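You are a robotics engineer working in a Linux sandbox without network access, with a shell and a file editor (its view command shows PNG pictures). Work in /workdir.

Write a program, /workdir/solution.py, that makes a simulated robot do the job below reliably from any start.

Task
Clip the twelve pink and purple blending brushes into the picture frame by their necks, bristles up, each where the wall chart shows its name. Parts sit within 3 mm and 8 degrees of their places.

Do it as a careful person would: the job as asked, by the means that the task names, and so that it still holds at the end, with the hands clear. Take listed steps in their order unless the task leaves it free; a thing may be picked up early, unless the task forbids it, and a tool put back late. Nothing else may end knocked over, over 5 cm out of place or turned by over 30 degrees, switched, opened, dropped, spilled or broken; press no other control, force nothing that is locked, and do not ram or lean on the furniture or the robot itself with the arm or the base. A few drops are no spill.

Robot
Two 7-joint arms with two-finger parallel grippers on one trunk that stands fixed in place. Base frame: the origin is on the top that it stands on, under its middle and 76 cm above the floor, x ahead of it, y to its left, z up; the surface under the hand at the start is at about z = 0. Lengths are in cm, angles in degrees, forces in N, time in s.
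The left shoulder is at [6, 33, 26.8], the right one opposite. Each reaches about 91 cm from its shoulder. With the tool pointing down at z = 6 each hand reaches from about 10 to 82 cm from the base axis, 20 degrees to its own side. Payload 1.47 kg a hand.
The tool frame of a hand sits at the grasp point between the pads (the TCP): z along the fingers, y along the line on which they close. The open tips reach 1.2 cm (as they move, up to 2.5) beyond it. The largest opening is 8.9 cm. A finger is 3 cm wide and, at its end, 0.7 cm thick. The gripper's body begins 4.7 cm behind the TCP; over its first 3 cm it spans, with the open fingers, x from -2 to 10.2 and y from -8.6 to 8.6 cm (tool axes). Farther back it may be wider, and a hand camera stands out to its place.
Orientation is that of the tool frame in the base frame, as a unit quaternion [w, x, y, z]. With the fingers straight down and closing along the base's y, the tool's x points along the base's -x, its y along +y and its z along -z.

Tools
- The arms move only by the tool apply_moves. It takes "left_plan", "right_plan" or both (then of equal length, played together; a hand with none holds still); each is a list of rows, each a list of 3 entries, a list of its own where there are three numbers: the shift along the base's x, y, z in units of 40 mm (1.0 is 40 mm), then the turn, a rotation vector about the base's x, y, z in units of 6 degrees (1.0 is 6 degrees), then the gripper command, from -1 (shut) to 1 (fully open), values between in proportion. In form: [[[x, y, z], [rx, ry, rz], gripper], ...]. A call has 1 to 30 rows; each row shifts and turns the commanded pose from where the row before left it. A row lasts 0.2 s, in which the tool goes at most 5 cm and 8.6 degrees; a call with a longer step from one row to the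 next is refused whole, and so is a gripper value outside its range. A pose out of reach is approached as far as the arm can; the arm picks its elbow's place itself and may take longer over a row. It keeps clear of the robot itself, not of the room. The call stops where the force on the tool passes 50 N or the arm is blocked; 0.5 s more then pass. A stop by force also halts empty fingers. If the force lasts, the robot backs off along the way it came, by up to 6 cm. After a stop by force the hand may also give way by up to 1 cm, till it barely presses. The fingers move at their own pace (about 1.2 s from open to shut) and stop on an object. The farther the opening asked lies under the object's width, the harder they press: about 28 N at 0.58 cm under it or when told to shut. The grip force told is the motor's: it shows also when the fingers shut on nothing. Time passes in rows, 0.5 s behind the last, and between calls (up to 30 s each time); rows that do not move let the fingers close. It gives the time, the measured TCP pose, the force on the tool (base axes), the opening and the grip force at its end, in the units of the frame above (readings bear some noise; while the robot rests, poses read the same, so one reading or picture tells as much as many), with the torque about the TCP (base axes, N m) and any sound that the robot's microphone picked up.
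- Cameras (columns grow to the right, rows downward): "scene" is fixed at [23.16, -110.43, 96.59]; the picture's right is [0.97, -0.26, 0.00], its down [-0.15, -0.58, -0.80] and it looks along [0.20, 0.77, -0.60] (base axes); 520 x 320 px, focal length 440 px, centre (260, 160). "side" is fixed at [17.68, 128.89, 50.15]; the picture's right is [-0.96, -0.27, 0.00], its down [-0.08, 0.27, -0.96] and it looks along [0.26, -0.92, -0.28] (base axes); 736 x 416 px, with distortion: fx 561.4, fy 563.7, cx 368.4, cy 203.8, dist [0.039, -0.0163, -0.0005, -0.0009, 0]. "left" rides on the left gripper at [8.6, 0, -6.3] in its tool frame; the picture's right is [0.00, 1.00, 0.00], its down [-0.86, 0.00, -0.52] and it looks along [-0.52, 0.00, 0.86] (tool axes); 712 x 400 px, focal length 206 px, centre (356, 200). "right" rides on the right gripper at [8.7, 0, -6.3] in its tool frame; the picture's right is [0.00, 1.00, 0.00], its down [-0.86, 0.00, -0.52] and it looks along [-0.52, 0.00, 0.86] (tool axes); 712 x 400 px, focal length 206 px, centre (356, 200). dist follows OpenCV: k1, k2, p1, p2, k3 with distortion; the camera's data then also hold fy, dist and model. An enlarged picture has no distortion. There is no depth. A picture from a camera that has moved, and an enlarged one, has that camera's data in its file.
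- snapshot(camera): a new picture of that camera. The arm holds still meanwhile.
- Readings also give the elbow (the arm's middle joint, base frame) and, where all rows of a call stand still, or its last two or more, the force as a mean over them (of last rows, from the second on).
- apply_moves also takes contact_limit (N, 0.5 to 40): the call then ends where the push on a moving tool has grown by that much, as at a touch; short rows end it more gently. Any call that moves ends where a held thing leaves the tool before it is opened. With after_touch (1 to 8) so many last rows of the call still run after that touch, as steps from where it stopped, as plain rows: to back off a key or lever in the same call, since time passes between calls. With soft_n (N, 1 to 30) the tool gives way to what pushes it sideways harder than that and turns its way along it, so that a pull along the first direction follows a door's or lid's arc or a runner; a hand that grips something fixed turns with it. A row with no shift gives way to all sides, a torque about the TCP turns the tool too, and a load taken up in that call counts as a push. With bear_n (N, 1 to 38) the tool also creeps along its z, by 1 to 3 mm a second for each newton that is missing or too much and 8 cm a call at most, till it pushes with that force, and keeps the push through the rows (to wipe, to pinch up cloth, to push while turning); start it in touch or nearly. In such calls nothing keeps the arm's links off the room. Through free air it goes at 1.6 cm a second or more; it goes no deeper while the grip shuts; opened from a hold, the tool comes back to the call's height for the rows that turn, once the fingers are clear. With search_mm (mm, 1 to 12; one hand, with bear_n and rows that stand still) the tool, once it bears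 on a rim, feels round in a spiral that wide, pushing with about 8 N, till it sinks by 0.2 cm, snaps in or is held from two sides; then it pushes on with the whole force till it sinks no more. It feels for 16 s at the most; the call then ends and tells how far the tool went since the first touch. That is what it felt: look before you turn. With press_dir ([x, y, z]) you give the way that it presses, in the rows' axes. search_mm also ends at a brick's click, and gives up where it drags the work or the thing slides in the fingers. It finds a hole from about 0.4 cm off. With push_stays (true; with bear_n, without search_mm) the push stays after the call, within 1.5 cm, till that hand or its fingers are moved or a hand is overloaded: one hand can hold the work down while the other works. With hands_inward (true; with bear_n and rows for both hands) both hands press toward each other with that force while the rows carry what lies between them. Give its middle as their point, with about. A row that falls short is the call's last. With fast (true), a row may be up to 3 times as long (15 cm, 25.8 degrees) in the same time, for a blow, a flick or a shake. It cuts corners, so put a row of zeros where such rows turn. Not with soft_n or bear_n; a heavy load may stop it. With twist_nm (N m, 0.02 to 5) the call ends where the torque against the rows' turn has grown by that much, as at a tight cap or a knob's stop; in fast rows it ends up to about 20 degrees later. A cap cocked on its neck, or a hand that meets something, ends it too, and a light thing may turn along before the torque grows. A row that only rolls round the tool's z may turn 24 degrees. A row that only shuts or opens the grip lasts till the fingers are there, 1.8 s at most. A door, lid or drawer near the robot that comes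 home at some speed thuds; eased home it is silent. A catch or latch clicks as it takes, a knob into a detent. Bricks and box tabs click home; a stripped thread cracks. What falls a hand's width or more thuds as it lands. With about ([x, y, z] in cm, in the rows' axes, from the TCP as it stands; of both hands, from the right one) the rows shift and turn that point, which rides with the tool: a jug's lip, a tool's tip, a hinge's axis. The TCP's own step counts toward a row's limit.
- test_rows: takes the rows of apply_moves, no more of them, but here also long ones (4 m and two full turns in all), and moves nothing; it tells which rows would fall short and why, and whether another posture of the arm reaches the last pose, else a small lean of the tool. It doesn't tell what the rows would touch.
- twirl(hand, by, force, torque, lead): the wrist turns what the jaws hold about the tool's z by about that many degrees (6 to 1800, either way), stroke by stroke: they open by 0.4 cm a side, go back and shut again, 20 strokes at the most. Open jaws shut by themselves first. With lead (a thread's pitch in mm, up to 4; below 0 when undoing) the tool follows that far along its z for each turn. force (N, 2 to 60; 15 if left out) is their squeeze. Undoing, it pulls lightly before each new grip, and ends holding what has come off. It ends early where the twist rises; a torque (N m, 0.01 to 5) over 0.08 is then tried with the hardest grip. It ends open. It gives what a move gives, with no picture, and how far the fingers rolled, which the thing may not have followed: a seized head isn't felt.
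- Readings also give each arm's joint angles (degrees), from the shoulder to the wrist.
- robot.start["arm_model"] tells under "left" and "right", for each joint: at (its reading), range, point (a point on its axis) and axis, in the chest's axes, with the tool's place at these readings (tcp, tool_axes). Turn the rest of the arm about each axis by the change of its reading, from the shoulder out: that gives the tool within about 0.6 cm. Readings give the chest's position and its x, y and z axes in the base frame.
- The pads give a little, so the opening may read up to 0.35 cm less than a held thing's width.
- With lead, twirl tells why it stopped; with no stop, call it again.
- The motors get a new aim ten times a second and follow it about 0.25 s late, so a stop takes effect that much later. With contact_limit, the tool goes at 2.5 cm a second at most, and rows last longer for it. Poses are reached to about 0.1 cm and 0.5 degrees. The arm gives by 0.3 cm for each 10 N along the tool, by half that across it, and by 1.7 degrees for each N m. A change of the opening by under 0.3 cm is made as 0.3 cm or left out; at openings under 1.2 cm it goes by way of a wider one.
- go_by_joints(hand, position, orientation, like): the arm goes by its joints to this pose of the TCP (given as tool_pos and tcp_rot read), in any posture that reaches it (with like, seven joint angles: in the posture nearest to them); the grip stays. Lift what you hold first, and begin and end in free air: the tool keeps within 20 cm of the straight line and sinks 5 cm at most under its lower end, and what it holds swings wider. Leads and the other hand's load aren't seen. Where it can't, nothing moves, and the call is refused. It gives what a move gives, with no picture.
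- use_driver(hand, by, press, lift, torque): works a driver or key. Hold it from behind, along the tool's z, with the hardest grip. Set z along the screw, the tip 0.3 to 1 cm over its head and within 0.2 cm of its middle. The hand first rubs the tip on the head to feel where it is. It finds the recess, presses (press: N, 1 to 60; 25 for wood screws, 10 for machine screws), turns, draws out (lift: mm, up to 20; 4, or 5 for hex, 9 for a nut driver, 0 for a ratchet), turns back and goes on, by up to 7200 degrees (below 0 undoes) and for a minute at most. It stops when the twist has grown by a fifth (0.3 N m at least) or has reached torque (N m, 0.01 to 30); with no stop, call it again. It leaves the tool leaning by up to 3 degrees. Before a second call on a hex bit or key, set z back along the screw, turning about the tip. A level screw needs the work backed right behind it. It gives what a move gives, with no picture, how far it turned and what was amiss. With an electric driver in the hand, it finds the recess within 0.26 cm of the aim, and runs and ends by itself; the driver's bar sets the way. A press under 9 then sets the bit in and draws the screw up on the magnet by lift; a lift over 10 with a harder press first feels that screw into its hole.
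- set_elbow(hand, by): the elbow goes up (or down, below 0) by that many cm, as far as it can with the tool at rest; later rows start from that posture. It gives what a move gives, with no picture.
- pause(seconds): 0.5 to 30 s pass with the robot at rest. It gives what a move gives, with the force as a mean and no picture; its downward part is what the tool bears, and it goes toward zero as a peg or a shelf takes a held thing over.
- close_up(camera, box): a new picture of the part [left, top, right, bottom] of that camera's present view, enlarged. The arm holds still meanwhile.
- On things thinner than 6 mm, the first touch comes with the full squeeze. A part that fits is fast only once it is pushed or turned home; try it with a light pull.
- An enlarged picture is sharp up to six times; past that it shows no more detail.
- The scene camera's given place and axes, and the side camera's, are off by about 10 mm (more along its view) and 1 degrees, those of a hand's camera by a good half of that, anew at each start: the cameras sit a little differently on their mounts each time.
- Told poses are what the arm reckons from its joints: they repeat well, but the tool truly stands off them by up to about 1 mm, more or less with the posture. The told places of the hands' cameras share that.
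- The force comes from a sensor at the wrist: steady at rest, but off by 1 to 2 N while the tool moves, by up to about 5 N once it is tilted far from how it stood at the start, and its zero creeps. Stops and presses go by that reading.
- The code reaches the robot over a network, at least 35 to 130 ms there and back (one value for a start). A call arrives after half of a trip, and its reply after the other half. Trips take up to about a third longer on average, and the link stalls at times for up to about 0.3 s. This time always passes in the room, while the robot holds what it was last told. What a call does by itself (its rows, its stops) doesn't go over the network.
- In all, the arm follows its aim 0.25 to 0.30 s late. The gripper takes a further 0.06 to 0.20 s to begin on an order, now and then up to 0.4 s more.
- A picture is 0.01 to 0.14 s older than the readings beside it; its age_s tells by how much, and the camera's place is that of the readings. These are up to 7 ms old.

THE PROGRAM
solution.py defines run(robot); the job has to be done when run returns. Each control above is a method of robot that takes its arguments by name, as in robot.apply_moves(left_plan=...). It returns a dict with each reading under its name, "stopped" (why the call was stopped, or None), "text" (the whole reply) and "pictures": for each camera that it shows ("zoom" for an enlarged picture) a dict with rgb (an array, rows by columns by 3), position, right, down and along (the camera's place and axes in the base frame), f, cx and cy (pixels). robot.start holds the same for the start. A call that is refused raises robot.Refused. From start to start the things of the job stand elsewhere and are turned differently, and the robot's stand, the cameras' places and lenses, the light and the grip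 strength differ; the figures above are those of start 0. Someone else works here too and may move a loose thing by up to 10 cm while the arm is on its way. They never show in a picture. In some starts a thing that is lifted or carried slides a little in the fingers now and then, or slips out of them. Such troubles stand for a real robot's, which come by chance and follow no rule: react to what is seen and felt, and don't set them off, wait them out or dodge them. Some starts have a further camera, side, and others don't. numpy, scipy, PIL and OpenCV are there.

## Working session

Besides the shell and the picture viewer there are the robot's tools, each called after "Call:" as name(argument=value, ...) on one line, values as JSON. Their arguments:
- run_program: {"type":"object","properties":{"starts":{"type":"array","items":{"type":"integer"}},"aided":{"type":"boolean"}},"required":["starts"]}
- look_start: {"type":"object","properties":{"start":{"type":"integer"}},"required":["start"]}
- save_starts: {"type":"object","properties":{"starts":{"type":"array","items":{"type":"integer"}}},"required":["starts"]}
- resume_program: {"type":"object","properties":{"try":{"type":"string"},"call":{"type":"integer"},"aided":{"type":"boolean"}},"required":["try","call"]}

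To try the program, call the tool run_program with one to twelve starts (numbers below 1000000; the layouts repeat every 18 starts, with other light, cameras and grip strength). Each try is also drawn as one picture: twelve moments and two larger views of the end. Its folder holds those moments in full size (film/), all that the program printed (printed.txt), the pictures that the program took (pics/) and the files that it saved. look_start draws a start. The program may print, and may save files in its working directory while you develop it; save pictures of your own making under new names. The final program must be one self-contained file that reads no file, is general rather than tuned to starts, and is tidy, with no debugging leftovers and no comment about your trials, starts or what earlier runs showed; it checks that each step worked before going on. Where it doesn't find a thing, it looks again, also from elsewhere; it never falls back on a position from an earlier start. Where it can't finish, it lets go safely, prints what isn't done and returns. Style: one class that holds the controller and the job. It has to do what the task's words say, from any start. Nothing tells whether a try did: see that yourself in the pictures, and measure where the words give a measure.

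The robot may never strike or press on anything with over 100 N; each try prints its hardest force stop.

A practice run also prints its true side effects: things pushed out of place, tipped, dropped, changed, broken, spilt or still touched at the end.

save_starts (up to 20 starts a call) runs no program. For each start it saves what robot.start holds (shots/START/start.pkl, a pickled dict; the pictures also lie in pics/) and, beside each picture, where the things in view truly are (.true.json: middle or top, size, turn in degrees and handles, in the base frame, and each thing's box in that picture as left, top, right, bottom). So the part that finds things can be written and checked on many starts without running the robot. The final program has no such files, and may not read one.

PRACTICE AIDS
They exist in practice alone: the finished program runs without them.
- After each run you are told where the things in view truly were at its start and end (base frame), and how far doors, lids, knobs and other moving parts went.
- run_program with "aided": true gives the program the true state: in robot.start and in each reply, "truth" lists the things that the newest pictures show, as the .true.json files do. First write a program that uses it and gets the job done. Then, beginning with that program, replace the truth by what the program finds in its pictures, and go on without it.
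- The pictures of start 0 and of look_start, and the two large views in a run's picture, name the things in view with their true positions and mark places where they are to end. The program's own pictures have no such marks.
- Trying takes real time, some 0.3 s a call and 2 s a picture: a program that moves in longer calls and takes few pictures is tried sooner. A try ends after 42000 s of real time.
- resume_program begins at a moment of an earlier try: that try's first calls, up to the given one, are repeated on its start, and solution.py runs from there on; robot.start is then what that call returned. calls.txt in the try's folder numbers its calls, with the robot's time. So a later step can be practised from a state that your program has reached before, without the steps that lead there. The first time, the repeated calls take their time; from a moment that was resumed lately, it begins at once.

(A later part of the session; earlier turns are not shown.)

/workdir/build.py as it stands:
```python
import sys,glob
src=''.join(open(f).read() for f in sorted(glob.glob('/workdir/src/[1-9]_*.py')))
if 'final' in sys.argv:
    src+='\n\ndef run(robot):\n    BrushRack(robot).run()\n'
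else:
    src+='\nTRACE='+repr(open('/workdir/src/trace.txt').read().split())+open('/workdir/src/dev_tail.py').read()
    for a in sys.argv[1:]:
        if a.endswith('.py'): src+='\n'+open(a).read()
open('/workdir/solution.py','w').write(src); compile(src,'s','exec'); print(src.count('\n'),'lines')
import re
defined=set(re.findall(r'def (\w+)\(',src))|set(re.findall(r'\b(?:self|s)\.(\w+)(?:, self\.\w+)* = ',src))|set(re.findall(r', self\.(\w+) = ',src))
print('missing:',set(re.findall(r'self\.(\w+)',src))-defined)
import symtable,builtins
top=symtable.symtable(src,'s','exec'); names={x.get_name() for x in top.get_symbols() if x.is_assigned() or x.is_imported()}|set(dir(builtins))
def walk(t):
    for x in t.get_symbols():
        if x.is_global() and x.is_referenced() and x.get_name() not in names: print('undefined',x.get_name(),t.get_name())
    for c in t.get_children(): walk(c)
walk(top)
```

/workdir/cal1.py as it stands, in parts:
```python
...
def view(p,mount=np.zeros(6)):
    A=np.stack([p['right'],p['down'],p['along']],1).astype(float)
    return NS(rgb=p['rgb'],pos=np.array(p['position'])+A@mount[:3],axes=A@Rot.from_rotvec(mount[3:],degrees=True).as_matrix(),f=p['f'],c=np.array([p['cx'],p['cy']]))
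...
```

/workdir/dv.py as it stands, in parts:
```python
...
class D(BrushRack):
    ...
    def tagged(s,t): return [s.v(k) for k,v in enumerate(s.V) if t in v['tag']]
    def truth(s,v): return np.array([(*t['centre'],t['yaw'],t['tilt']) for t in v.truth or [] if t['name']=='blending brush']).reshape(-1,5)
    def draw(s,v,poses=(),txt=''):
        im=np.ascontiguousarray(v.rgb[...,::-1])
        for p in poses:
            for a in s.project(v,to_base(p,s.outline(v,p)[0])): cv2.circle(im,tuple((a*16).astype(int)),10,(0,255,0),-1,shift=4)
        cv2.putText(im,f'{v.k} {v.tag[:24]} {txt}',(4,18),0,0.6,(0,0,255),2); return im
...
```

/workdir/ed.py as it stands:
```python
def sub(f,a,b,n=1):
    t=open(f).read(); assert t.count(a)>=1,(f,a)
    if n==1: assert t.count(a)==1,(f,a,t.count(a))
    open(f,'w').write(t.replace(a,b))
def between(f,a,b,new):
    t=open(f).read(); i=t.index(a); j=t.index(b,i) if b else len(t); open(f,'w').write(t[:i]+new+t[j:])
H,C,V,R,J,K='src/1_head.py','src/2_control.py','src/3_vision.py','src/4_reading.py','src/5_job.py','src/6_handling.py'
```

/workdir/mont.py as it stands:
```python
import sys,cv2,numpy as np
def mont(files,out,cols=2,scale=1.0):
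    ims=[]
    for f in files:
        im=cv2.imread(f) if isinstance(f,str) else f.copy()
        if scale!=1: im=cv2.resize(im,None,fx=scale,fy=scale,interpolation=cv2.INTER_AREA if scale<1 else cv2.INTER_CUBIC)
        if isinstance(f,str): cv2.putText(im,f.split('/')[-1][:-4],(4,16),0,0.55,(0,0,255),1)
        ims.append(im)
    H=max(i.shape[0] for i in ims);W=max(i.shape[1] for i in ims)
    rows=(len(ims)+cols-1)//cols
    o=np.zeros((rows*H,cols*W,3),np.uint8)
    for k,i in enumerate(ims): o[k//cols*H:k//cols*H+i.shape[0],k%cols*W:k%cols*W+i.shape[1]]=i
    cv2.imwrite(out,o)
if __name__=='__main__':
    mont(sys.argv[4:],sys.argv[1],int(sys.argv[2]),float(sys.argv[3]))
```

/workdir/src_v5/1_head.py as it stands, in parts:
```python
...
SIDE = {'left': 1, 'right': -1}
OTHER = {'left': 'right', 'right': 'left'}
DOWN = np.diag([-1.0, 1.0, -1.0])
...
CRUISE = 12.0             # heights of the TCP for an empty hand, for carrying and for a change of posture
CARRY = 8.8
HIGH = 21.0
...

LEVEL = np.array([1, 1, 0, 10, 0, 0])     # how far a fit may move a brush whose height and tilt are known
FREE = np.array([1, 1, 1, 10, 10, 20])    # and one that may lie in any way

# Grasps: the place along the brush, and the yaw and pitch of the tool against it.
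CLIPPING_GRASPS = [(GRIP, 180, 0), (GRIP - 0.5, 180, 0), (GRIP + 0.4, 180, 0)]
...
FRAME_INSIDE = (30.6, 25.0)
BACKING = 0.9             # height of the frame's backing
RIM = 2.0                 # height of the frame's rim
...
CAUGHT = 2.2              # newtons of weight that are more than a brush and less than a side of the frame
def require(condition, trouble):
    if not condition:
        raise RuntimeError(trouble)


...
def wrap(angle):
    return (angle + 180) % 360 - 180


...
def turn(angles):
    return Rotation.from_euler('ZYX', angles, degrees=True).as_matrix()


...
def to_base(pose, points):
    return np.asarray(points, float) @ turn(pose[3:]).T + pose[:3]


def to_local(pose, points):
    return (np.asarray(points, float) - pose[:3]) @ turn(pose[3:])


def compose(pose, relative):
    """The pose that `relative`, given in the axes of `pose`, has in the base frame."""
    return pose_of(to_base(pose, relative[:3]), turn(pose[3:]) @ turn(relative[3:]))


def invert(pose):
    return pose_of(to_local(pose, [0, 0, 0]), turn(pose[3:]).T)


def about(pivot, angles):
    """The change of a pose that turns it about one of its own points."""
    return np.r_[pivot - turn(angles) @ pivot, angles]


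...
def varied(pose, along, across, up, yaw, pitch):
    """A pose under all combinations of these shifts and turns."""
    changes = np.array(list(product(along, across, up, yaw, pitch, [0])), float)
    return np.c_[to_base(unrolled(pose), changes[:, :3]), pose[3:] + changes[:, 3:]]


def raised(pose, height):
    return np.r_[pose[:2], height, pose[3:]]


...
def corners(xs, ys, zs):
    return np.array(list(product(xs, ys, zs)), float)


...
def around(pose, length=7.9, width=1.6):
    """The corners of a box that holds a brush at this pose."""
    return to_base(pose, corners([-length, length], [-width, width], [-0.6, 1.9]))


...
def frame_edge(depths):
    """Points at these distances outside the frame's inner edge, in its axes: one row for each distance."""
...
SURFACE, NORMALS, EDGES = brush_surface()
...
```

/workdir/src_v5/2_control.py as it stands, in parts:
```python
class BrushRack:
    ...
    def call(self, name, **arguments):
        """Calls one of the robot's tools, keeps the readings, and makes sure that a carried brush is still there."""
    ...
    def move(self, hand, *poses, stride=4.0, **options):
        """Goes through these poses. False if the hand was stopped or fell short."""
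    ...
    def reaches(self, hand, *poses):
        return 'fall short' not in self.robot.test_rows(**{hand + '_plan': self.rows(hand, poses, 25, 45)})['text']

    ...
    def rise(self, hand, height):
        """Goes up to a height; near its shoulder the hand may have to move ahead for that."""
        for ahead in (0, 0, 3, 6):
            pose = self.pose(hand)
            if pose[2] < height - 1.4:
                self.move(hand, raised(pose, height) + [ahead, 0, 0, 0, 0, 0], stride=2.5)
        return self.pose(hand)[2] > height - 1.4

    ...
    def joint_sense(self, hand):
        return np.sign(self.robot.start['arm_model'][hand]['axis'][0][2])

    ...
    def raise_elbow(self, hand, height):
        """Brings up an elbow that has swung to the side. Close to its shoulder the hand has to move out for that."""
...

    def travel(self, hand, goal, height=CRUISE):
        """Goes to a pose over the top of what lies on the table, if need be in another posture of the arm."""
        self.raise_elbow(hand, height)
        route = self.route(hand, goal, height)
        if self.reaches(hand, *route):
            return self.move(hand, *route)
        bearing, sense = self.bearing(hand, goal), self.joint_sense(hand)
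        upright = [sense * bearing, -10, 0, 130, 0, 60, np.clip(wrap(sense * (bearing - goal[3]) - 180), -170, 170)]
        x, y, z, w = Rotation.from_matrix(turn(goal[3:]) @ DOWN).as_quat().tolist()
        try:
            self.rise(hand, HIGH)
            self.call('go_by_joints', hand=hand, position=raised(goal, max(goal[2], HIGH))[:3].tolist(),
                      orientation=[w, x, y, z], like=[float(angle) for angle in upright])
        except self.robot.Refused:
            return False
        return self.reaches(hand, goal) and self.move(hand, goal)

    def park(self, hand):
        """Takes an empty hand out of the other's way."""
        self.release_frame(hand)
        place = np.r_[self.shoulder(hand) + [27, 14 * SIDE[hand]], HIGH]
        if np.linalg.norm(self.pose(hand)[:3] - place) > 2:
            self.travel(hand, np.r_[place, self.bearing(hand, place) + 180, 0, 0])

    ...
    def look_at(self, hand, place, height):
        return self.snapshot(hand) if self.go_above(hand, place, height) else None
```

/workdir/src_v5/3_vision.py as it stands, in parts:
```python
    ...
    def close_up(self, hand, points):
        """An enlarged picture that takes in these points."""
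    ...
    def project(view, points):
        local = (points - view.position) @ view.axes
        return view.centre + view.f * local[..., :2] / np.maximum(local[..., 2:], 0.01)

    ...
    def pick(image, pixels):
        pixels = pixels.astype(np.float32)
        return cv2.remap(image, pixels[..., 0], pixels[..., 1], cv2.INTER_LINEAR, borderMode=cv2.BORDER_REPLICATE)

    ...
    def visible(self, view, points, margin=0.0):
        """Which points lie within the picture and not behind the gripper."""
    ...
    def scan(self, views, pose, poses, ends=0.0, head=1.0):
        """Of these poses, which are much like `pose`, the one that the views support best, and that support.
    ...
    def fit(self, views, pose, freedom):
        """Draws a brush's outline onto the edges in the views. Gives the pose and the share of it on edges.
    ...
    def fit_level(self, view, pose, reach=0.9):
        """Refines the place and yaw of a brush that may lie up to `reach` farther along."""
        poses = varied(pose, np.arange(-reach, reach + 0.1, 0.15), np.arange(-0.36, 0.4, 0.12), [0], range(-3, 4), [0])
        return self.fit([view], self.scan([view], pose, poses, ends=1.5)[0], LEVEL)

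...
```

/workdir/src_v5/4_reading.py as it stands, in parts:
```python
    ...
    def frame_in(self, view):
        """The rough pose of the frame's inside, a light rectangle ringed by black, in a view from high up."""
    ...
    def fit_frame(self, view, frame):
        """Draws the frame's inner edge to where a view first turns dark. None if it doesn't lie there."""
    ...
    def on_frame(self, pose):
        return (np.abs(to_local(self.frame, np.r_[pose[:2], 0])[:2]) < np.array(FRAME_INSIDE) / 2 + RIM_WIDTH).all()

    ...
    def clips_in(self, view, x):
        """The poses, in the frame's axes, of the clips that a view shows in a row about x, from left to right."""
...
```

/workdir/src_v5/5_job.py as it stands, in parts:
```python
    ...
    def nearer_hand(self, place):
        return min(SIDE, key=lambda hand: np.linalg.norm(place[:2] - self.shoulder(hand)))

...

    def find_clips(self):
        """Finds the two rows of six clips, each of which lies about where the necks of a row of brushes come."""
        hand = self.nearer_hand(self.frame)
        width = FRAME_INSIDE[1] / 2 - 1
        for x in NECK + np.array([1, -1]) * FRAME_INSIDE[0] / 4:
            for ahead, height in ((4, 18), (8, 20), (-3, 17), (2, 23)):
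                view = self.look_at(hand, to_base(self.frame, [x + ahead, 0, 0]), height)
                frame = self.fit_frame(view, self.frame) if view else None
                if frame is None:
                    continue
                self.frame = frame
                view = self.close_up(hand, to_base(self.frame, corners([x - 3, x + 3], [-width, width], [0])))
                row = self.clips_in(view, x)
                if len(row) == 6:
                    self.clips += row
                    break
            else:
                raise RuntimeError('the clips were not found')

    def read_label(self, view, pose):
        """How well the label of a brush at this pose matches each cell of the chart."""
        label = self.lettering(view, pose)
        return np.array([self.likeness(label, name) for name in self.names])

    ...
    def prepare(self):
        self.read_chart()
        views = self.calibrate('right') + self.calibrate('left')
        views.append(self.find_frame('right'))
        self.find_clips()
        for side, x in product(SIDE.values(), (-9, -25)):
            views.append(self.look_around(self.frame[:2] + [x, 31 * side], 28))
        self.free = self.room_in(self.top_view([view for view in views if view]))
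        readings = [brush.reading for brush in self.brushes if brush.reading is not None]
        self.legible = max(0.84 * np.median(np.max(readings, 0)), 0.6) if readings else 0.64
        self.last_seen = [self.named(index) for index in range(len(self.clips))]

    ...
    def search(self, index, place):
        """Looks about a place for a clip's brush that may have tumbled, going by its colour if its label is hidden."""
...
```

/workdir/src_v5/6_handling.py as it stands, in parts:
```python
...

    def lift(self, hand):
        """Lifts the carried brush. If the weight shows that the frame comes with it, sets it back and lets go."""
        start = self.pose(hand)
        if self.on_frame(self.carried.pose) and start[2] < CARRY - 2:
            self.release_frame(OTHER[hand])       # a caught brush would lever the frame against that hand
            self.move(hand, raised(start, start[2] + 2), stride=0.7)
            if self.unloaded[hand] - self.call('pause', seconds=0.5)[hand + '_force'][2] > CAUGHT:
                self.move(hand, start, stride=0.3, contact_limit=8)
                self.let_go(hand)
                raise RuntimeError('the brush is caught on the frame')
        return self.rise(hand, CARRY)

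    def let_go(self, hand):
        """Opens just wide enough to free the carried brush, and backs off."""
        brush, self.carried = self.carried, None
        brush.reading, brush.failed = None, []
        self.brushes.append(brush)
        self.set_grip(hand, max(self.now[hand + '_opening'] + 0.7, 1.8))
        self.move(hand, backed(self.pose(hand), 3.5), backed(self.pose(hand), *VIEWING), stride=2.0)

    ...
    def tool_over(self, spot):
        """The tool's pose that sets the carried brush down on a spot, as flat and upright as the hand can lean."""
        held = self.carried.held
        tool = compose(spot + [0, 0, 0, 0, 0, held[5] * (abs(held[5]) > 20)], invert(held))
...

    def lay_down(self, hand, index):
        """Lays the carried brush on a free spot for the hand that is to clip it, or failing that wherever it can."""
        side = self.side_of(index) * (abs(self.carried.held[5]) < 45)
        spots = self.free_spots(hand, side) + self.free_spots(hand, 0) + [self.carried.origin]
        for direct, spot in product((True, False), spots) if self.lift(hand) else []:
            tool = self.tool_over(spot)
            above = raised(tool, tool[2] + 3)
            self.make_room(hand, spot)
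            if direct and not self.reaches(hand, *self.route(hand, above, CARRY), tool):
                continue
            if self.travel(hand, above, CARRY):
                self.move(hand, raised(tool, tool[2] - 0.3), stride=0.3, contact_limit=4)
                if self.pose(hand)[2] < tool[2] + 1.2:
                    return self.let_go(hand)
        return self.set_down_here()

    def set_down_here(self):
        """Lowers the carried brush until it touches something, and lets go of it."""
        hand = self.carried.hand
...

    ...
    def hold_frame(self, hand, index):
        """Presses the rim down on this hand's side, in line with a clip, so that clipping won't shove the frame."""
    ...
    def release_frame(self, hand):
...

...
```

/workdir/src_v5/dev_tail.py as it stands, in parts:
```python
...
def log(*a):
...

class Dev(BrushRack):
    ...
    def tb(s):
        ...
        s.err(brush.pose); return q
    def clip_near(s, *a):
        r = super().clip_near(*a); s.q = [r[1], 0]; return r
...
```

```bash
cd /workdir; cat > t31.py <<'E'
import sys; sys.path.insert(0,'/workdir')
from dv import *
ims=[]
for run,k,tip in (('033_start149',61,24),('033_start150',61,18),('033_start151',45,0),('033_start150',88,0)):
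    s=D(run); v=s.v(k); p=v.carried['pose']; along=to_local(p,v.tool[:3])[0]
    q=compose(p,about(np.array([along,0,0]),[0,tip,0]))
    b,x=s.scan([v],q,varied(q,np.arange(-0.9,1,0.15),[-0.1,0,0.1],[-0.4,-0.2,0,0.2],[-1,0,1],[-2,0,2]),ends=1.5)
    f,qq=s.fit([v],b,np.array([.5,.1,.3,2,5,0])); print(run,k,b-q,x,f-q,qq, s.fit([v],p,LEVEL)[1])
    ims.append(s.draw(v,[f]))
mont(ims,'tmp/m.png',2,0.8)
E
python t31.py; python - <<'E'
import sys; sys.path.insert(0,'/workdir')
from dv import *
s=D('034_start152')
for k,v in enumerate(s.V): print(k,v['tag'],v['hand'],np.round(v['tool'],1),v['carried'] is not None and np.round(v['carried']['pose'],1))
E
```

```text
033_start149 61 [ 0.53  0.1  -0.66  1.    2.    0.  ] 0.5777883457261985 [ 0.29  0.23 -0.67  1.36  1.79  0.  ] 0.3966940073714111 0.17972829906572896
033_start150 61 [ 0.08  0.   -0.24  0.    2.    0.  ] 0.908253985716139 [ 0.02  0.06 -0.19 -0.1   2.33  0.  ] 0.7796477091570743 0.27318098740323465
033_start151 45 [ 0.15  0.1   0.2  -1.    0.    0.  ] 0.6123134025312374 [ 0.04  0.06  0.17 -0.93 -0.96  0.  ] 0.47402111677306896 0.42044947058742344
033_start150 88 [-0.15  0.   -0.4  -1.    2.    0.  ] 0.7306193891141695 [-0.16 -0.02 -0.33 -0.15  3.64 -0.  ] 0.4517040540868923 0.41554974254393945
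0 show<run right [ 30.  -20.6   8.8 174.5  -0.   -0.5] False
1 show<run right [ 35.4 -16.2   8.8 175.6  -0.2   0. ] False
2 show<run right [ 40.6 -12.1   8.6 176.2  -0.2   0.9] False
3 show<run right [ 45.5  -7.5   8.9 179.1   0.2  -1.1] False
4 show<run right [ 49.2  -4.8   8.7 179.1  -0.3  -0.2] False
```

View /workdir/tmp/m.png

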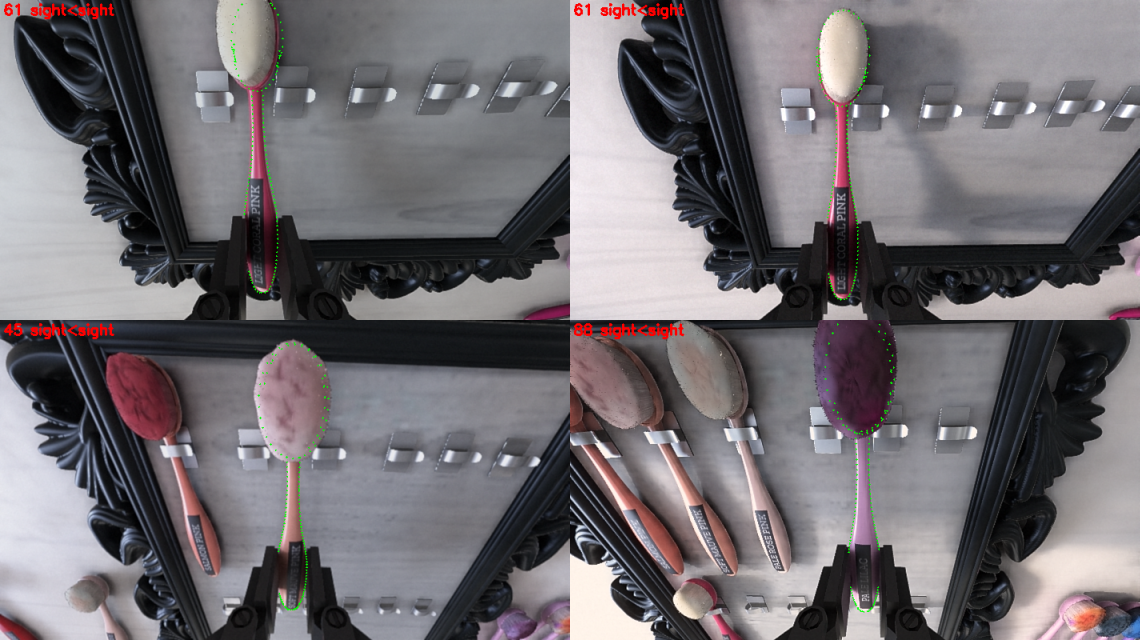

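```bash
cd /workdir; cat > t32.py <<'E'
import sys; sys.path.insert(0,'/workdir')
from dv import *
def pairs_of(s,views):
    features=[s.features(v) for v in views]; pairs=[]
    for i,j in product(range(len(views)),repeat=2):
        if j<i and features[i] and features[j] and np.linalg.norm(views[i].position-views[j].position)>3:
            (places,rays,a),(others,other_rays,b)=features[i],features[j]
            unlike=(a**2).sum(1)[:,None]+(b**2).sum(1)-2*a@b.T
            unlike[np.linalg.norm(places[:,None]-others,axis=-1)>5]=1e6
            best,(first,second)=unlike.argmin(1),np.sort(unlike,1)[:,:2].T
            mutual=unlike.argmin(0)[best]==np.arange(len(best))
            pairs+=[(i,j,rays[k],other_rays[best[k]]) for k in np.flatnonzero(mutual&(first<0.56*second)&(first<260**2))]
    return map(np.array,zip(*pairs))
for n in range(148,154):
    s=D(f'033_start{n}')
    for hand in SIDE:
        views=[v for v in s.tagged('calibrate') if v.hand==hand]
        i,j,r,o=pairs_of(s,views)
        A=np.array([v.axes for v in views]); P=np.array([v.position for v in views])
        a=np.einsum('nij,nj->ni',A[i],r); b=np.einsum('nij,nj->ni',A[j],o); base=P[j]-P[i]; n_=np.cross(a,b)
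        t=(np.cross(base,b)*n_).sum(1)/(n_**2).sum(1); X=P[i]+a*t[:,None]
        miss=np.abs((n_*base).sum(1))/np.linalg.norm(n_,axis=1); ok=(miss<0.08)&(np.linalg.norm(n_,axis=1)>0.2)
        print(n,hand[0],len(i),ok.sum(),np.histogram(X[ok,2],np.arange(-0.7,3.0,0.2))[0])
E
python t32.py; python -c "
import numpy as np; print(np.round(np.arange(-0.6,2.9,0.2),1))"
```

```text
148 l 987 211 [ 0  2  1  6 18 16 17 17 50 30 20 10  7  5  2  4  0  0]
148 r 1694 538 [  1   5  28 103  39  24  39 102  77  25   5  17  13  17  31   5   2   0]
149 l 1014 200 [ 1  1  2  9 16 12 12 24 45 20 10  3 10  4 10 13  6  0]
149 r 1335 391 [  2   1   3  15  22  11  34  93 102  48  20   7  10   5  14   2   0   0]
150 l 1100 249 [ 0  0  6 16 19 13 22 35 46 36  9  5  7  2 18 10  3  0]
150 r 1394 421 [  0   2   4  18  20  24  63 104  61  38  18  12  12  10  28   3   0   0]
151 l 1280 383 [ 2  2 15 35 29 20 28 69 55 44  9 14 11 15 12 16  2  0]
151 r 1294 384 [ 1  2  9 33 12 14 40 76 62 37 16 11 12 20 30  7  1  0]
152 l 1293 306 [ 1  3  8  9 23 29 34 41 28 42 24 13 11 11  9 11  3  5]
152 r 1435 451 [ 0  3 38 68 45 13 27 78 56 28  9  6  6 21 35 10  3  0]
153 l 954 182 [ 0  2 14 15  9  9 14 23 13 16  2  9  2  6 13 28  1  1]
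153 r 1561 509 [  3   4  12  42  23  46 101 121  40  28  19  15  18  18  11   0   1   0]
[-0.6 -0.4 -0.2  0.   0.2  0.4  0.6  0.8  1.   1.2  1.4  1.6  1.8  2.
  2.2  2.4  2.6  2.8]
```

```bash
cd /workdir; cat > t33.py <<'E'
import sys; sys.path.insert(0,'/workdir')
from dv import *
def ff(self,view,frame):
    image=np.log(view.rgb.max(-1).astype(np.float32)+12)
    edge,beyond=frame_edge([0,1]); normals,depths=beyond-edge,np.linspace(-1.5,1.5,121)
    rows=np.c_[normals[:,:2],np.radians(np.cross(edge,normals)[:,2]),np.abs(normals[:,:2])]
    reach=0.5
    lines=to_base(frame,edge[:,None]+normals[:,None]*depths[:,None])
    drop=cv2.filter2D(self.pick(image,self.project(view,lines)),-1,np.sign(np.r_[6:-7:-1])[None]/6)
    crest=(drop>0.3)&(drop>=np.roll(drop,1,1))&(drop>=np.roll(drop,-1,1))&(abs(depths)<reach)
    clear=crest.any(1)&self.visible(view,lines[:,::30],0.4).all(1)
    offsets=depths[crest.argmax(1)][clear]
    x=least_squares(lambda c: np.r_[rows[clear]@c-offsets,0.1*c],np.zeros(5),loss='cauchy',f_scale=0.06).x
    return x[3:],clear.reshape(4,-1).sum(1)
for n in range(148,154):
    s=D(f'033_start{n}')
    for hand in SIDE:
        o=[]
        for k,V in enumerate(s.V):
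            if V['hand']==hand and V['tag'] in('look_at<find_frame','look_at<find_clips'):
                v=s.v(k); f=s.fit_frame(v,s.frame_in(v) if v.frame.ndim==0 else v.frame)
                if f is None: continue
                e,c=ff(s,v,f); h=v.position[2]-0.9
                o.append(f"{h:.0f}:{e[0]/15.3*h:.2f},{e[1]/12.5*h:.2f}")
        print(n,hand[0],*o[:8])
s=D('033_start152'); v=s.V[40]
print({tuple(t['size']) for t in v['truth'] if t['name']=='blending brush'}); print([t for t in s.V[20]['truth'] if t['name']!='blending brush'][:3])
E
python t33.py
```

```text
148 l 17:0.00,0.01 17:-0.07,-0.05 37:-0.06,-0.04 37:-0.09,-0.08 37:-0.07,-0.06
148 r 36:0.03,-0.12 36:-0.01,-0.16 36:0.04,-0.13
149 l 36:0.12,0.10 36:0.11,0.09
149 r 38:0.06,-0.06 18:-0.00,-0.10 18:-0.08,-0.15 38:0.01,-0.10 38:0.03,-0.09 38:0.01,-0.11 38:0.02,-0.10 38:0.01,-0.12
150 l 38:0.10,0.07 38:0.13,0.08 38:0.11,0.08 38:0.09,0.07
150 r 38:0.11,-0.00 18:-0.00,-0.05 18:-0.02,-0.07 38:0.05,-0.03 38:0.05,-0.04 38:0.04,-0.05 38:0.05,-0.04 38:0.02,-0.05
151 l 38:0.24,0.19 38:0.22,0.18 38:0.24,0.18 38:0.24,0.21
151 r 37:-0.03,-0.11 17:-0.00,-0.12 17:-0.06,-0.13 37:0.00,-0.06 37:-0.02,-0.09 37:-0.02,-0.08 37:-0.01,-0.08 37:-0.03,-0.10
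152 l 17:-0.01,0.26 18:0.21,0.27 38:0.51,0.47 38:0.53,0.46 38:0.52,0.44 38:0.50,0.43 38:-0.04,0.45 38:0.47,0.41
152 r 37:0.10,-0.05 37:0.10,-0.04 37:0.09,-0.06 37:0.10,-0.05 37:0.12,-0.03 37:0.10,-0.06
153 l 38:0.12,0.07 38:0.11,0.05
153 r 38:0.23,0.10 18:0.00,-0.06 18:-0.03,-0.09 38:0.15,0.00 38:0.19,0.03 38:0.13,-0.01
{(14.9, 2.6, 2.4), (14.9, 2.4, 2.4), (14.9, 2.3, 2.4), (14.9, 2.5, 2.4)}
[{'name': 'second lower clip tongue', 'centre': [40.5, 9.5, 1.6], 'moves': 'turns', 'axis': [-1.0, 0.03, 0.0], 'pivot': [40.6, 10.1, 1.1], 'now': -0.0, 'shut_open': [0.0, 28.0]}, {'name': 'third lower clip tongue', 'centre': [40.5, 5.5, 1.6], 'moves': 'turns', 'axis': [-1.0, 0.0, 0.0], 'pivot': [40.5, 6.2, 1.1], 'now': -0.0, 'shut_open': [0.0, 28.0]}, {'name': 'first lower clip tongue', 'centre': [40.4, 13.4, 1.6], 'moves': 'turns', 'axis': [-1.0, 0.01, 0.0], 'pivot': [40.4, 14.0, 1.1], 'now': -0.0, 'shut_open': [0.0, 28.0]}]
```

```bash
cd /workdir; for f in runs/0[23][0-9]_*/log.txt; do python - "$f" <<'E'
import sys,re,numpy as np
t=open(sys.argv[1]).read(); m=re.search(r'^clips \[(.*?)\]',t,re.S|re.M)
if m:
    c=np.array(m.group(1).split(),float).reshape(-1,3)
    if len(c)==12: print(sys.argv[1][5:17], np.round([np.linalg.norm(c[0,:2]-c[5,:2]),np.linalg.norm(c[6,:2]-c[11,:2]), np.linalg.norm(c[:6,:2].mean(0)-c[6:,:2].mean(0))],2))
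E
done | awk '!s[substr($1,5)]++'
```

```text
020_start72/ [20.62 19.12 15.3 ]
020_start73/ [20.68 19.14 15.18]
020_start75/ [20.74 19.18 15.19]
021_start101 [20.62 19.08 15.23]
021_start90/ [20.85 19.15 15.21]
021_start93/ [20.62 19.12 15.22]
021_start95/ [20.52 19.02 15.32]
023_start127 [20.68 19.18 15.26]
023_start131 [20.61 19.09 15.23]
023_start134 [20.7  19.14 15.2 ]
023_start137 [20.32 18.84 15.41]
030_start144 [20.64 19.1  15.32]
030_start145 [20.7  19.16 15.18]
030_start146 [20.7  19.16 15.2 ]
030_start147 [20.66 19.2  15.25]
033_start148 [20.66 19.08 15.31]
033_start149 [20.52 19.02 15.35]
033_start150 [20.62 19.08 15.28]
033_start151 [20.54 19.02 15.41]
033_start152 [20.93 19.41 14.96]
033_start153 [20.56 19.04 15.29]
```

```bash
cd /workdir; python - <<'E'
import sys; sys.path.insert(0,'/workdir')
from dv import *
s=D('033_start151'); ims=[]
for k in (49,50):
    v=s.v(k); T=s.truth(v); print(k,v.tag,v.clock,T[np.linalg.norm(T[:,:2]-[34,25],axis=1)<9].tolist())
    p=np.array([36.55,22.6,0.58,349.06,0,0]); print(s.fit_level(v,p)); ims.append(s.draw(v,[p]))
mont(ims,'tmp/m.png',2,0.8)
E
```

```text
49 look_at<look_around 154.5 [[36.6, 22.6, 1.2, -11.0, 0.0]]
(array([ 36.6 ,  22.71,   0.58, 349.29,  -0.  ,   0.  ]), np.float64(0.5169785522278335))
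50 look_closely<take 157.4 [[36.6, 22.6, 1.2, -11.0, 0.0]]
(array([ 36.57,  22.59,   0.58, 349.01,   0.  ,   0.  ]), np.float64(0.6732776345672503))
```

View /workdir/tmp/m.png

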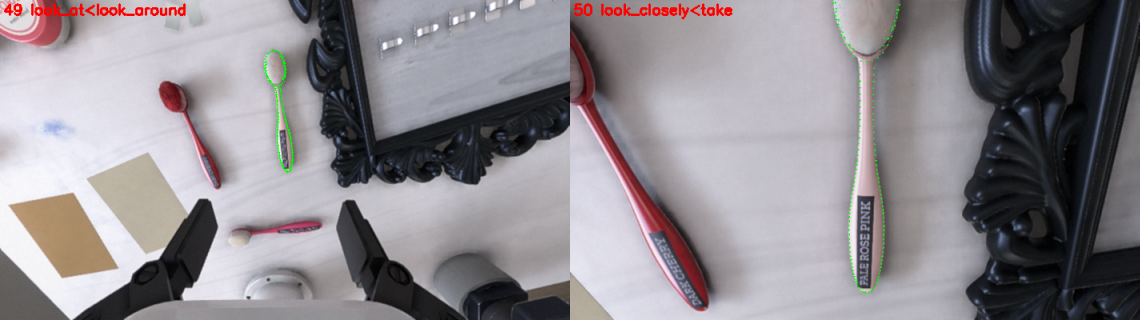

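```bash
cd /workdir; cat > tmp/e40.py <<'E'
import sys; sys.path.insert(0,'/workdir')
from ed import *
# camera height from the rows
sub(H,"BACKING = 0.9 ","CLIP_ROWS = [(10.8, 20.65), (-4.5, 19.12)]    # each row's place in the frame, and its length from clip to clip\nBACKING = 0.9 ")
between(J,"    def find_clips(self):","    def read_label(",'''    def find_row(self, hand, x, length):
        """Finds a row of six clips. Its length corrects the camera's height, which the calibration tells least well."""
        width = FRAME_INSIDE[1] / 2 - 1
        for (ahead, height), _ in product(((4, 18), (8, 20), (-3, 17), (2, 23)), range(2)):
            view = self.look_at(hand, to_base(self.frame, [x + ahead, 0, 0]), height)
            frame = self.fit_frame(view, self.frame) if view else None
            if frame is None:
                continue
            self.frame = frame
            row = self.clips_in(self.close_up(hand, to_base(frame, corners([x - 3, x + 3], [-width, width], [0]))), x)
            error = (1 - length / (row[0] - row[5])[1]) * (view.position[2] - BACKING) if len(row) == 6 else np.inf
            if abs(error) < 0.8:
                self.mount[hand][:3] -= error * view.axes[2]
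            if abs(error) < 0.08:
                return row
        raise RuntimeError('the clips were not found')

''')
sub(J,"        self.find_clips()\n","        nearer = self.nearer_hand(self.frame)\n        self.clips = self.find_row(nearer, *CLIP_ROWS[0]) + self.find_row(OTHER[nearer], *CLIP_ROWS[1])\n")
# flipped wrist
between(C,"    def travel(","    def park(",'''    def change_posture(self, hand, goal):
        """Goes by the joints to high above a pose, into the posture that has the elbow up and the wrist unflipped."""
        bearing, sense = self.bearing(hand, goal), self.joint_sense(hand)
        upright = [sense * bearing, -10, 0, 130, 0, 60, np.clip(wrap(sense * (bearing - goal[3]) - 180), -170, 170)]
        x, y, z, w = Rotation.from_matrix(turn(goal[3:]) @ DOWN).as_quat().tolist()
        try:
            self.rise(hand, HIGH)
            self.call('go_by_joints', hand=hand, position=raised(goal, max(goal[2], HIGH))[:3].tolist(),
                      orientation=[w, x, y, z], like=[float(angle) for angle in upright])
        except self.robot.Refused:
            return False
        return True

    def travel(self, hand, goal, height=CRUISE):
        """Goes to a pose over the top of what lies on the table, if need be in another posture of the arm."""
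        twist, bend = self.now[hand + '_joint angles'][4:6]
        if abs(twist) > 100 and bend < 0 and not self.carried:
            self.change_posture(hand, goal)
        self.raise_elbow(hand, height)
        route = self.route(hand, goal, height)
        if self.reaches(hand, *route):
            return self.move(hand, *route)
        return self.change_posture(hand, goal) and self.reaches(hand, goal) and self.move(hand, goal)

''')
# tipped brush
between(K,"    def lift(self, hand):","    def let_go(",'''    def has_tipped(self, hand):
        """Looks whether a brush that is carried by its handle has tipped head down, and notes how it then hangs."""
        brush, steps = self.carried, np.array([-1, 0, 1])
        if brush.tumbled or brush.grasp not in CLIPPING_GRASPS:
            return False
        view, pivot = self.close_up(hand, around(brush.pose, width=4)), np.array([brush.grasp[0], 0, 0])
        options = [self.scan([view], pose, varied(pose, np.arange(-0.9, 1, 0.15), 0.1 * steps, 0.25 * steps - 0.15,
                                                  steps, 2 * steps), ends=1.5)
                   for pose in (compose(brush.pose, about(pivot, [0, tip, 0])) for tip in (0, *range(12, 49, 6)))]
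        pose, support = max(options, key=lambda option: option[1])
        pose, quality = self.fit([view], pose, IN_FINGERS)
        if support < options[0][1] + 0.05 or quality < self.fit([view], options[0][0], LEVEL)[1] + 0.1:
            return False
        brush.pose, brush.held = pose, compose(invert(self.pose(hand)), pose)
        return True

    def carrying_height(self):
        """The height of the TCP at which no part of the carried brush hangs down among the things on the table."""
        return max(CARRY, CARRY - 3.5 - to_base(self.carried.held, SURFACE)[:, 2].min())

    def lift(self, hand):
        """Lifts the carried brush, or sets it back if the frame's weight comes with it. True if it hasn't tipped."""
        start = self.pose(hand)
        if self.on_frame(self.carried.pose) and start[2] < CARRY - 2:
            self.release_frame(OTHER[hand])       # a caught brush would lever the frame against that hand
            self.move(hand, raised(start, start[2] + 2), stride=0.7)
            if self.unloaded[hand] - self.call('pause', seconds=0.5)[hand + '_force'][2] > CAUGHT:
                self.move(hand, start, stride=0.3, contact_limit=8)
                self.let_go(hand)
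                raise RuntimeError('the brush is caught on the frame')
        require(self.rise(hand, self.carrying_height()), 'the brush could not be lifted')
        tipped = self.has_tipped(hand)
        self.rise(hand, self.carrying_height())
        return not tipped

''')
sub(H,"FREE = np.array([1, 1, 1, 10, 10, 20])    # and one","IN_FINGERS = np.array([0.5, 0.1, 0.3, 2, 5, 0])\nFREE = np.array([1, 1, 1, 10, 10, 20])    # and one")
E
python tmp/e40.py; grep -n "self.lift(\|CARRY" src/*.py
```

```text
src/1_head.py:28:CARRY = 8.8
src/6_handling.py:120:        return max(CARRY, CARRY - 3.5 - to_base(self.carried.held, SURFACE)[:, 2].min())
src/6_handling.py:125:        if self.on_frame(self.carried.pose) and start[2] < CARRY - 2:
src/6_handling.py:185:        for direct, spot in product((True, False), spots) if self.lift(hand) else []:
src/6_handling.py:189:            if direct and not self.reaches(hand, *self.route(hand, above, CARRY), tool):
src/6_handling.py:191:            if self.travel(hand, above, CARRY):
src/6_handling.py:211:        require(self.lift(giver), 'the brush could not be lifted')
src/6_handling.py:321:        require(self.lift(hand), 'the brush could not be lifted')
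src/6_handling.py:324:        require(self.travel(hand, hover, CARRY), 'the hand did not get above the clip')
```

```bash
cd /workdir; cat > tmp/e41.py <<'E'
import sys; sys.path.insert(0,'/workdir')
from ed import *
between(K,"    def has_tipped(self, hand):","    def let_go(",'''    def hangs(self, hand):
        """Looks whether a brush that is carried by its handle has tipped head down, and notes how it then hangs."""
        brush, steps = self.carried, np.array([-1, 0, 1])
        if brush.tumbled or brush.grasp not in CLIPPING_GRASPS:
            return False
        view, pivot = self.close_up(hand, around(brush.pose, width=4)), np.array([brush.grasp[0], 0, 0])
        options = [self.scan([view], pose, varied(pose, np.arange(-0.9, 1, 0.15), 0.1 * steps, 0.25 * steps - 0.15,
                                                  steps, 2 * steps), ends=1.5)
                   for pose in (compose(brush.pose, about(pivot, [0, tip, 0])) for tip in (0, *range(12, 49, 6)))]
        pose, support = max(options, key=lambda option: option[1])
        if support > options[0][1] + 0.05:
            pose, quality = self.fit([view], pose, IN_FINGERS)
            if quality > self.fit([view], options[0][0], IN_FINGERS)[1] + 0.08:
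                brush.pose, brush.held = pose, compose(invert(self.pose(hand)), pose)
        return brush.held[4] > 8

    def carrying_height(self, hand):
        """The height of the TCP at which no part of the carried brush hangs lower than that of a level one."""
        return CARRY + max(self.pose(hand)[2] - to_base(self.carried.pose, SURFACE)[:, 2].min() - 2.8, 0)

    def lift(self, hand):
        """Lifts the carried brush. If the weight shows that the frame comes with it, sets it back and lets go."""
        start = self.pose(hand)
        if self.on_frame(self.carried.pose) and start[2] < 5.5:
            self.release_frame(OTHER[hand])       # a caught brush would lever the frame against that hand
            self.move(hand, raised(start, start[2] + 2), stride=0.7)
            if self.unloaded[hand] - self.call('pause', seconds=0.5)[hand + '_force'][2] > CAUGHT:
                self.move(hand, start, stride=0.3, contact_limit=8)
                self.let_go(hand)
                raise RuntimeError('the brush is caught on the frame')
        return self.rise(hand, CARRY)

''')
between(K,"        for direct, spot in product((True, False), spots) if","            tool = self.tool_over(spot)",'''        if not self.lift(hand):
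            return self.set_down_here()
        if self.hangs(hand):
            self.rise(hand, self.carrying_height(hand))
        for direct, spot in product((True, False), spots):
''')
sub(K,"            above = raised(tool, tool[2] + 3)\n","            above, height = raised(tool, tool[2] + 3), self.carrying_height(hand)\n")
sub(K,"self.route(hand, above, CARRY), tool)","self.route(hand, above, height), tool)")
sub(K,"if self.travel(hand, above, CARRY):","if self.travel(hand, above, height):")
sub(K,"""        require(self.lift(hand), 'the brush could not be lifted')
        self.hold_frame(OTHER[hand], index)
""","""        require(self.lift(hand), 'the brush could not be lifted')
        require(not self.hangs(hand), 'the brush has tipped in the fingers')
        self.hold_frame(OTHER[hand], index)
""")
sub(K,"""'the hand did not get above the clip')
""","""'the hand did not get above the clip')
        require(not self.hangs(hand), 'the brush has tipped in the fingers')
""")
sub(H,"""LEVEL = np.array([1, 1, 0, 10, 0, 0])     # how far a fit may move a brush whose height and tilt are known
IN_FINGERS = np.array([0.5, 0.1, 0.3, 2, 5, 0])
FREE = np.array([1, 1, 1, 10, 10, 20])    # and one that may lie in any way
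""","""# How far a fit may move a brush that lies level, one that may tip in the fingers, and one that may lie in any way.
LEVEL = np.array([1, 1, 0, 10, 0, 0])
IN_FINGERS = np.array([0.5, 0.1, 0.3, 2, 5, 0])
FREE = np.array([1, 1, 1, 10, 10, 20])
""")
# dev logging
sub('src/dev_tail.py',"    def clip_near(s, *a):","""    def hangs(s, hand):
        r = super().hangs(hand); t = s.tb()
        tilt = t[np.linalg.norm(t[:, :3] - s.carried.pose[:3], axis=1).argmin(), 4] if len(t) else 0
        if r or tilt > abs(s.carried.pose[5]) + 3: log('      HANGS', r, f'v{len(s.views) - 1}', 'held', s.carried.held, 'true tilt', tilt)
        return r
    def find_row(s, hand, *a):
        m = s.mount[hand].copy(); n = len(s.views); r = super().find_row(hand, *a)
        log('   ROW', hand, 'mount+', s.mount[hand][:3] - m[:3], 'views', len(s.views) - n); return r
    def clip_near(s, *a):""")
E
python tmp/e41.py; python build.py; cat > t34.py <<'E'
import sys; sys.path.insert(0,'/workdir')
from dv import *
from multiprocessing import Pool
def one(run):
    s=D(run); out=[]
    for k,V in enumerate(s.V):
        if V['carried'] is None or V['carried']['pose'][2]<3.5: continue
        v=s.v(k); c=v.carried; T=s.truth(v)
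        s.close_up=lambda *a: v; s.pose=lambda h: v.tool
        g=min(CLIPPING_GRASPS,key=lambda g: abs(g[0]-c['held'][0]))
        s.carried=SimpleNamespace(tumbled=False,grasp=g,pose=c['pose'].copy(),held=c['held'].copy())
        r=s.hangs(v.hand); t=T[np.linalg.norm(T[:,:3]-c['pose'][:3],axis=1).argmin()]
        if r or t[4]>abs(c['pose'][5])+3: out.append(f"{run} v{k} {r} tilt {t[4]} held {s.carried.held} {s.carrying_height(v.hand):.1f}")
    return out
runs=[os.path.basename(os.path.dirname(f)) for p in sys.argv[1:] for f in sorted(glob.glob(f'runs/{p}*/dev.pkl'))]
with Pool(2) as P:
    for o in P.map(one,runs): print(*o,sep='\n',end='\n' if o else '')
E
python t34.py 033; cat tmp/probe.py; sed -n '/FILL 9\|FILL 3/,+0p' runs/033_start152/log.txt; grep -n "SLIP" runs/033_start1{49,52}/log.txt | cut -c1-200
```

```text
1745 lines
missing: set()
undefined __class__ g
033_start149 v61 True tilt 24.0 held [  -3.57   -0.25   -4.24 -178.39   25.49    0.03] 13.4
033_start149 v132 False tilt 5.0 held [ -3.71   0.    -2.02 180.    -0.22  -0.24] 8.8
033_start149 v141 False tilt 14.0 held [ -3.7    0.    -2.02 180.    -0.24   0.34] 8.9
033_start150 v61 True tilt 18.0 held [ -3.53  -0.06  -3.48 179.99  21.78   0.25] 12.4
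033_start150 v88 False tilt 4.0 held [ -3.77   0.    -2.13 180.     0.24   0.08] 8.8
033_start150 v114 False tilt 5.0 held [ -3.69   0.    -2.07 180.    -0.23  -0.11] 8.8
033_start152 v55 False tilt 5.0 held [ -3.78   0.    -2.01 180.     0.12   0.1 ] 8.8

def run(robot):
    s = Dev(robot)
    s.grip = {'left': 0, 'right': 0}
    def show():
        v = s.snapshot('right'); t = s.tb()
        print(s.now['clock'], s.pose('right'), s.now['right_opening'], s.now['right_force'], s.now['stopped'], [x.tolist() for x in t if x[1] < -10 or x[2] > 2.5], [x.tolist() for x in t if 50 < x[0] and abs(x[1] - 1) < 2])
    show()
    a = s.pose('right'); b = np.array([49.17, -4.72, 8.8, 178.97, 0, 0])
    for k in (0.28, 0.56, 0.8, 1):
        s.move('right', a + k * difference(b, a)); show()
    s.dump()
    raise SystemExit('probe only')
612s [1161] v130 FILL 9 True frame [44.86  4.4   0.9  -0.13  0.    0.  ]
803s [1692] v159 FILL 3 True frame [45.22  4.25  0.9  -0.09  0.    0.  ]
1043s [2247] v197 FILL 3 True frame [47.53  2.71  0.9   8.2   0.    0.  ]
1263s [2830] v245 FILL 9 True frame [47.25  2.76  0.9   8.35  0.    0.  ]
1306s [2905] v256 FILL 3 True frame [47.62  2.58  0.9   8.41  0.    0.  ]
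runs/033_start149/log.txt:55:   SLIP 261.5 stopped in row 1 (left hand): the held thing left the tool; the commanded pose is now the measured one [ 33.61   3.47   6.03 177.02  -0.11   0.  ] [ 40.46 -2
runs/033_start152/log.txt:233:   SLIP 819.2 stopped in row 10 (right hand): the held thing left the tool; the commanded pose is now the measured one [ 55.76  18.93   4.35 -90.59 -12.66   0.88] [ 49.17
```

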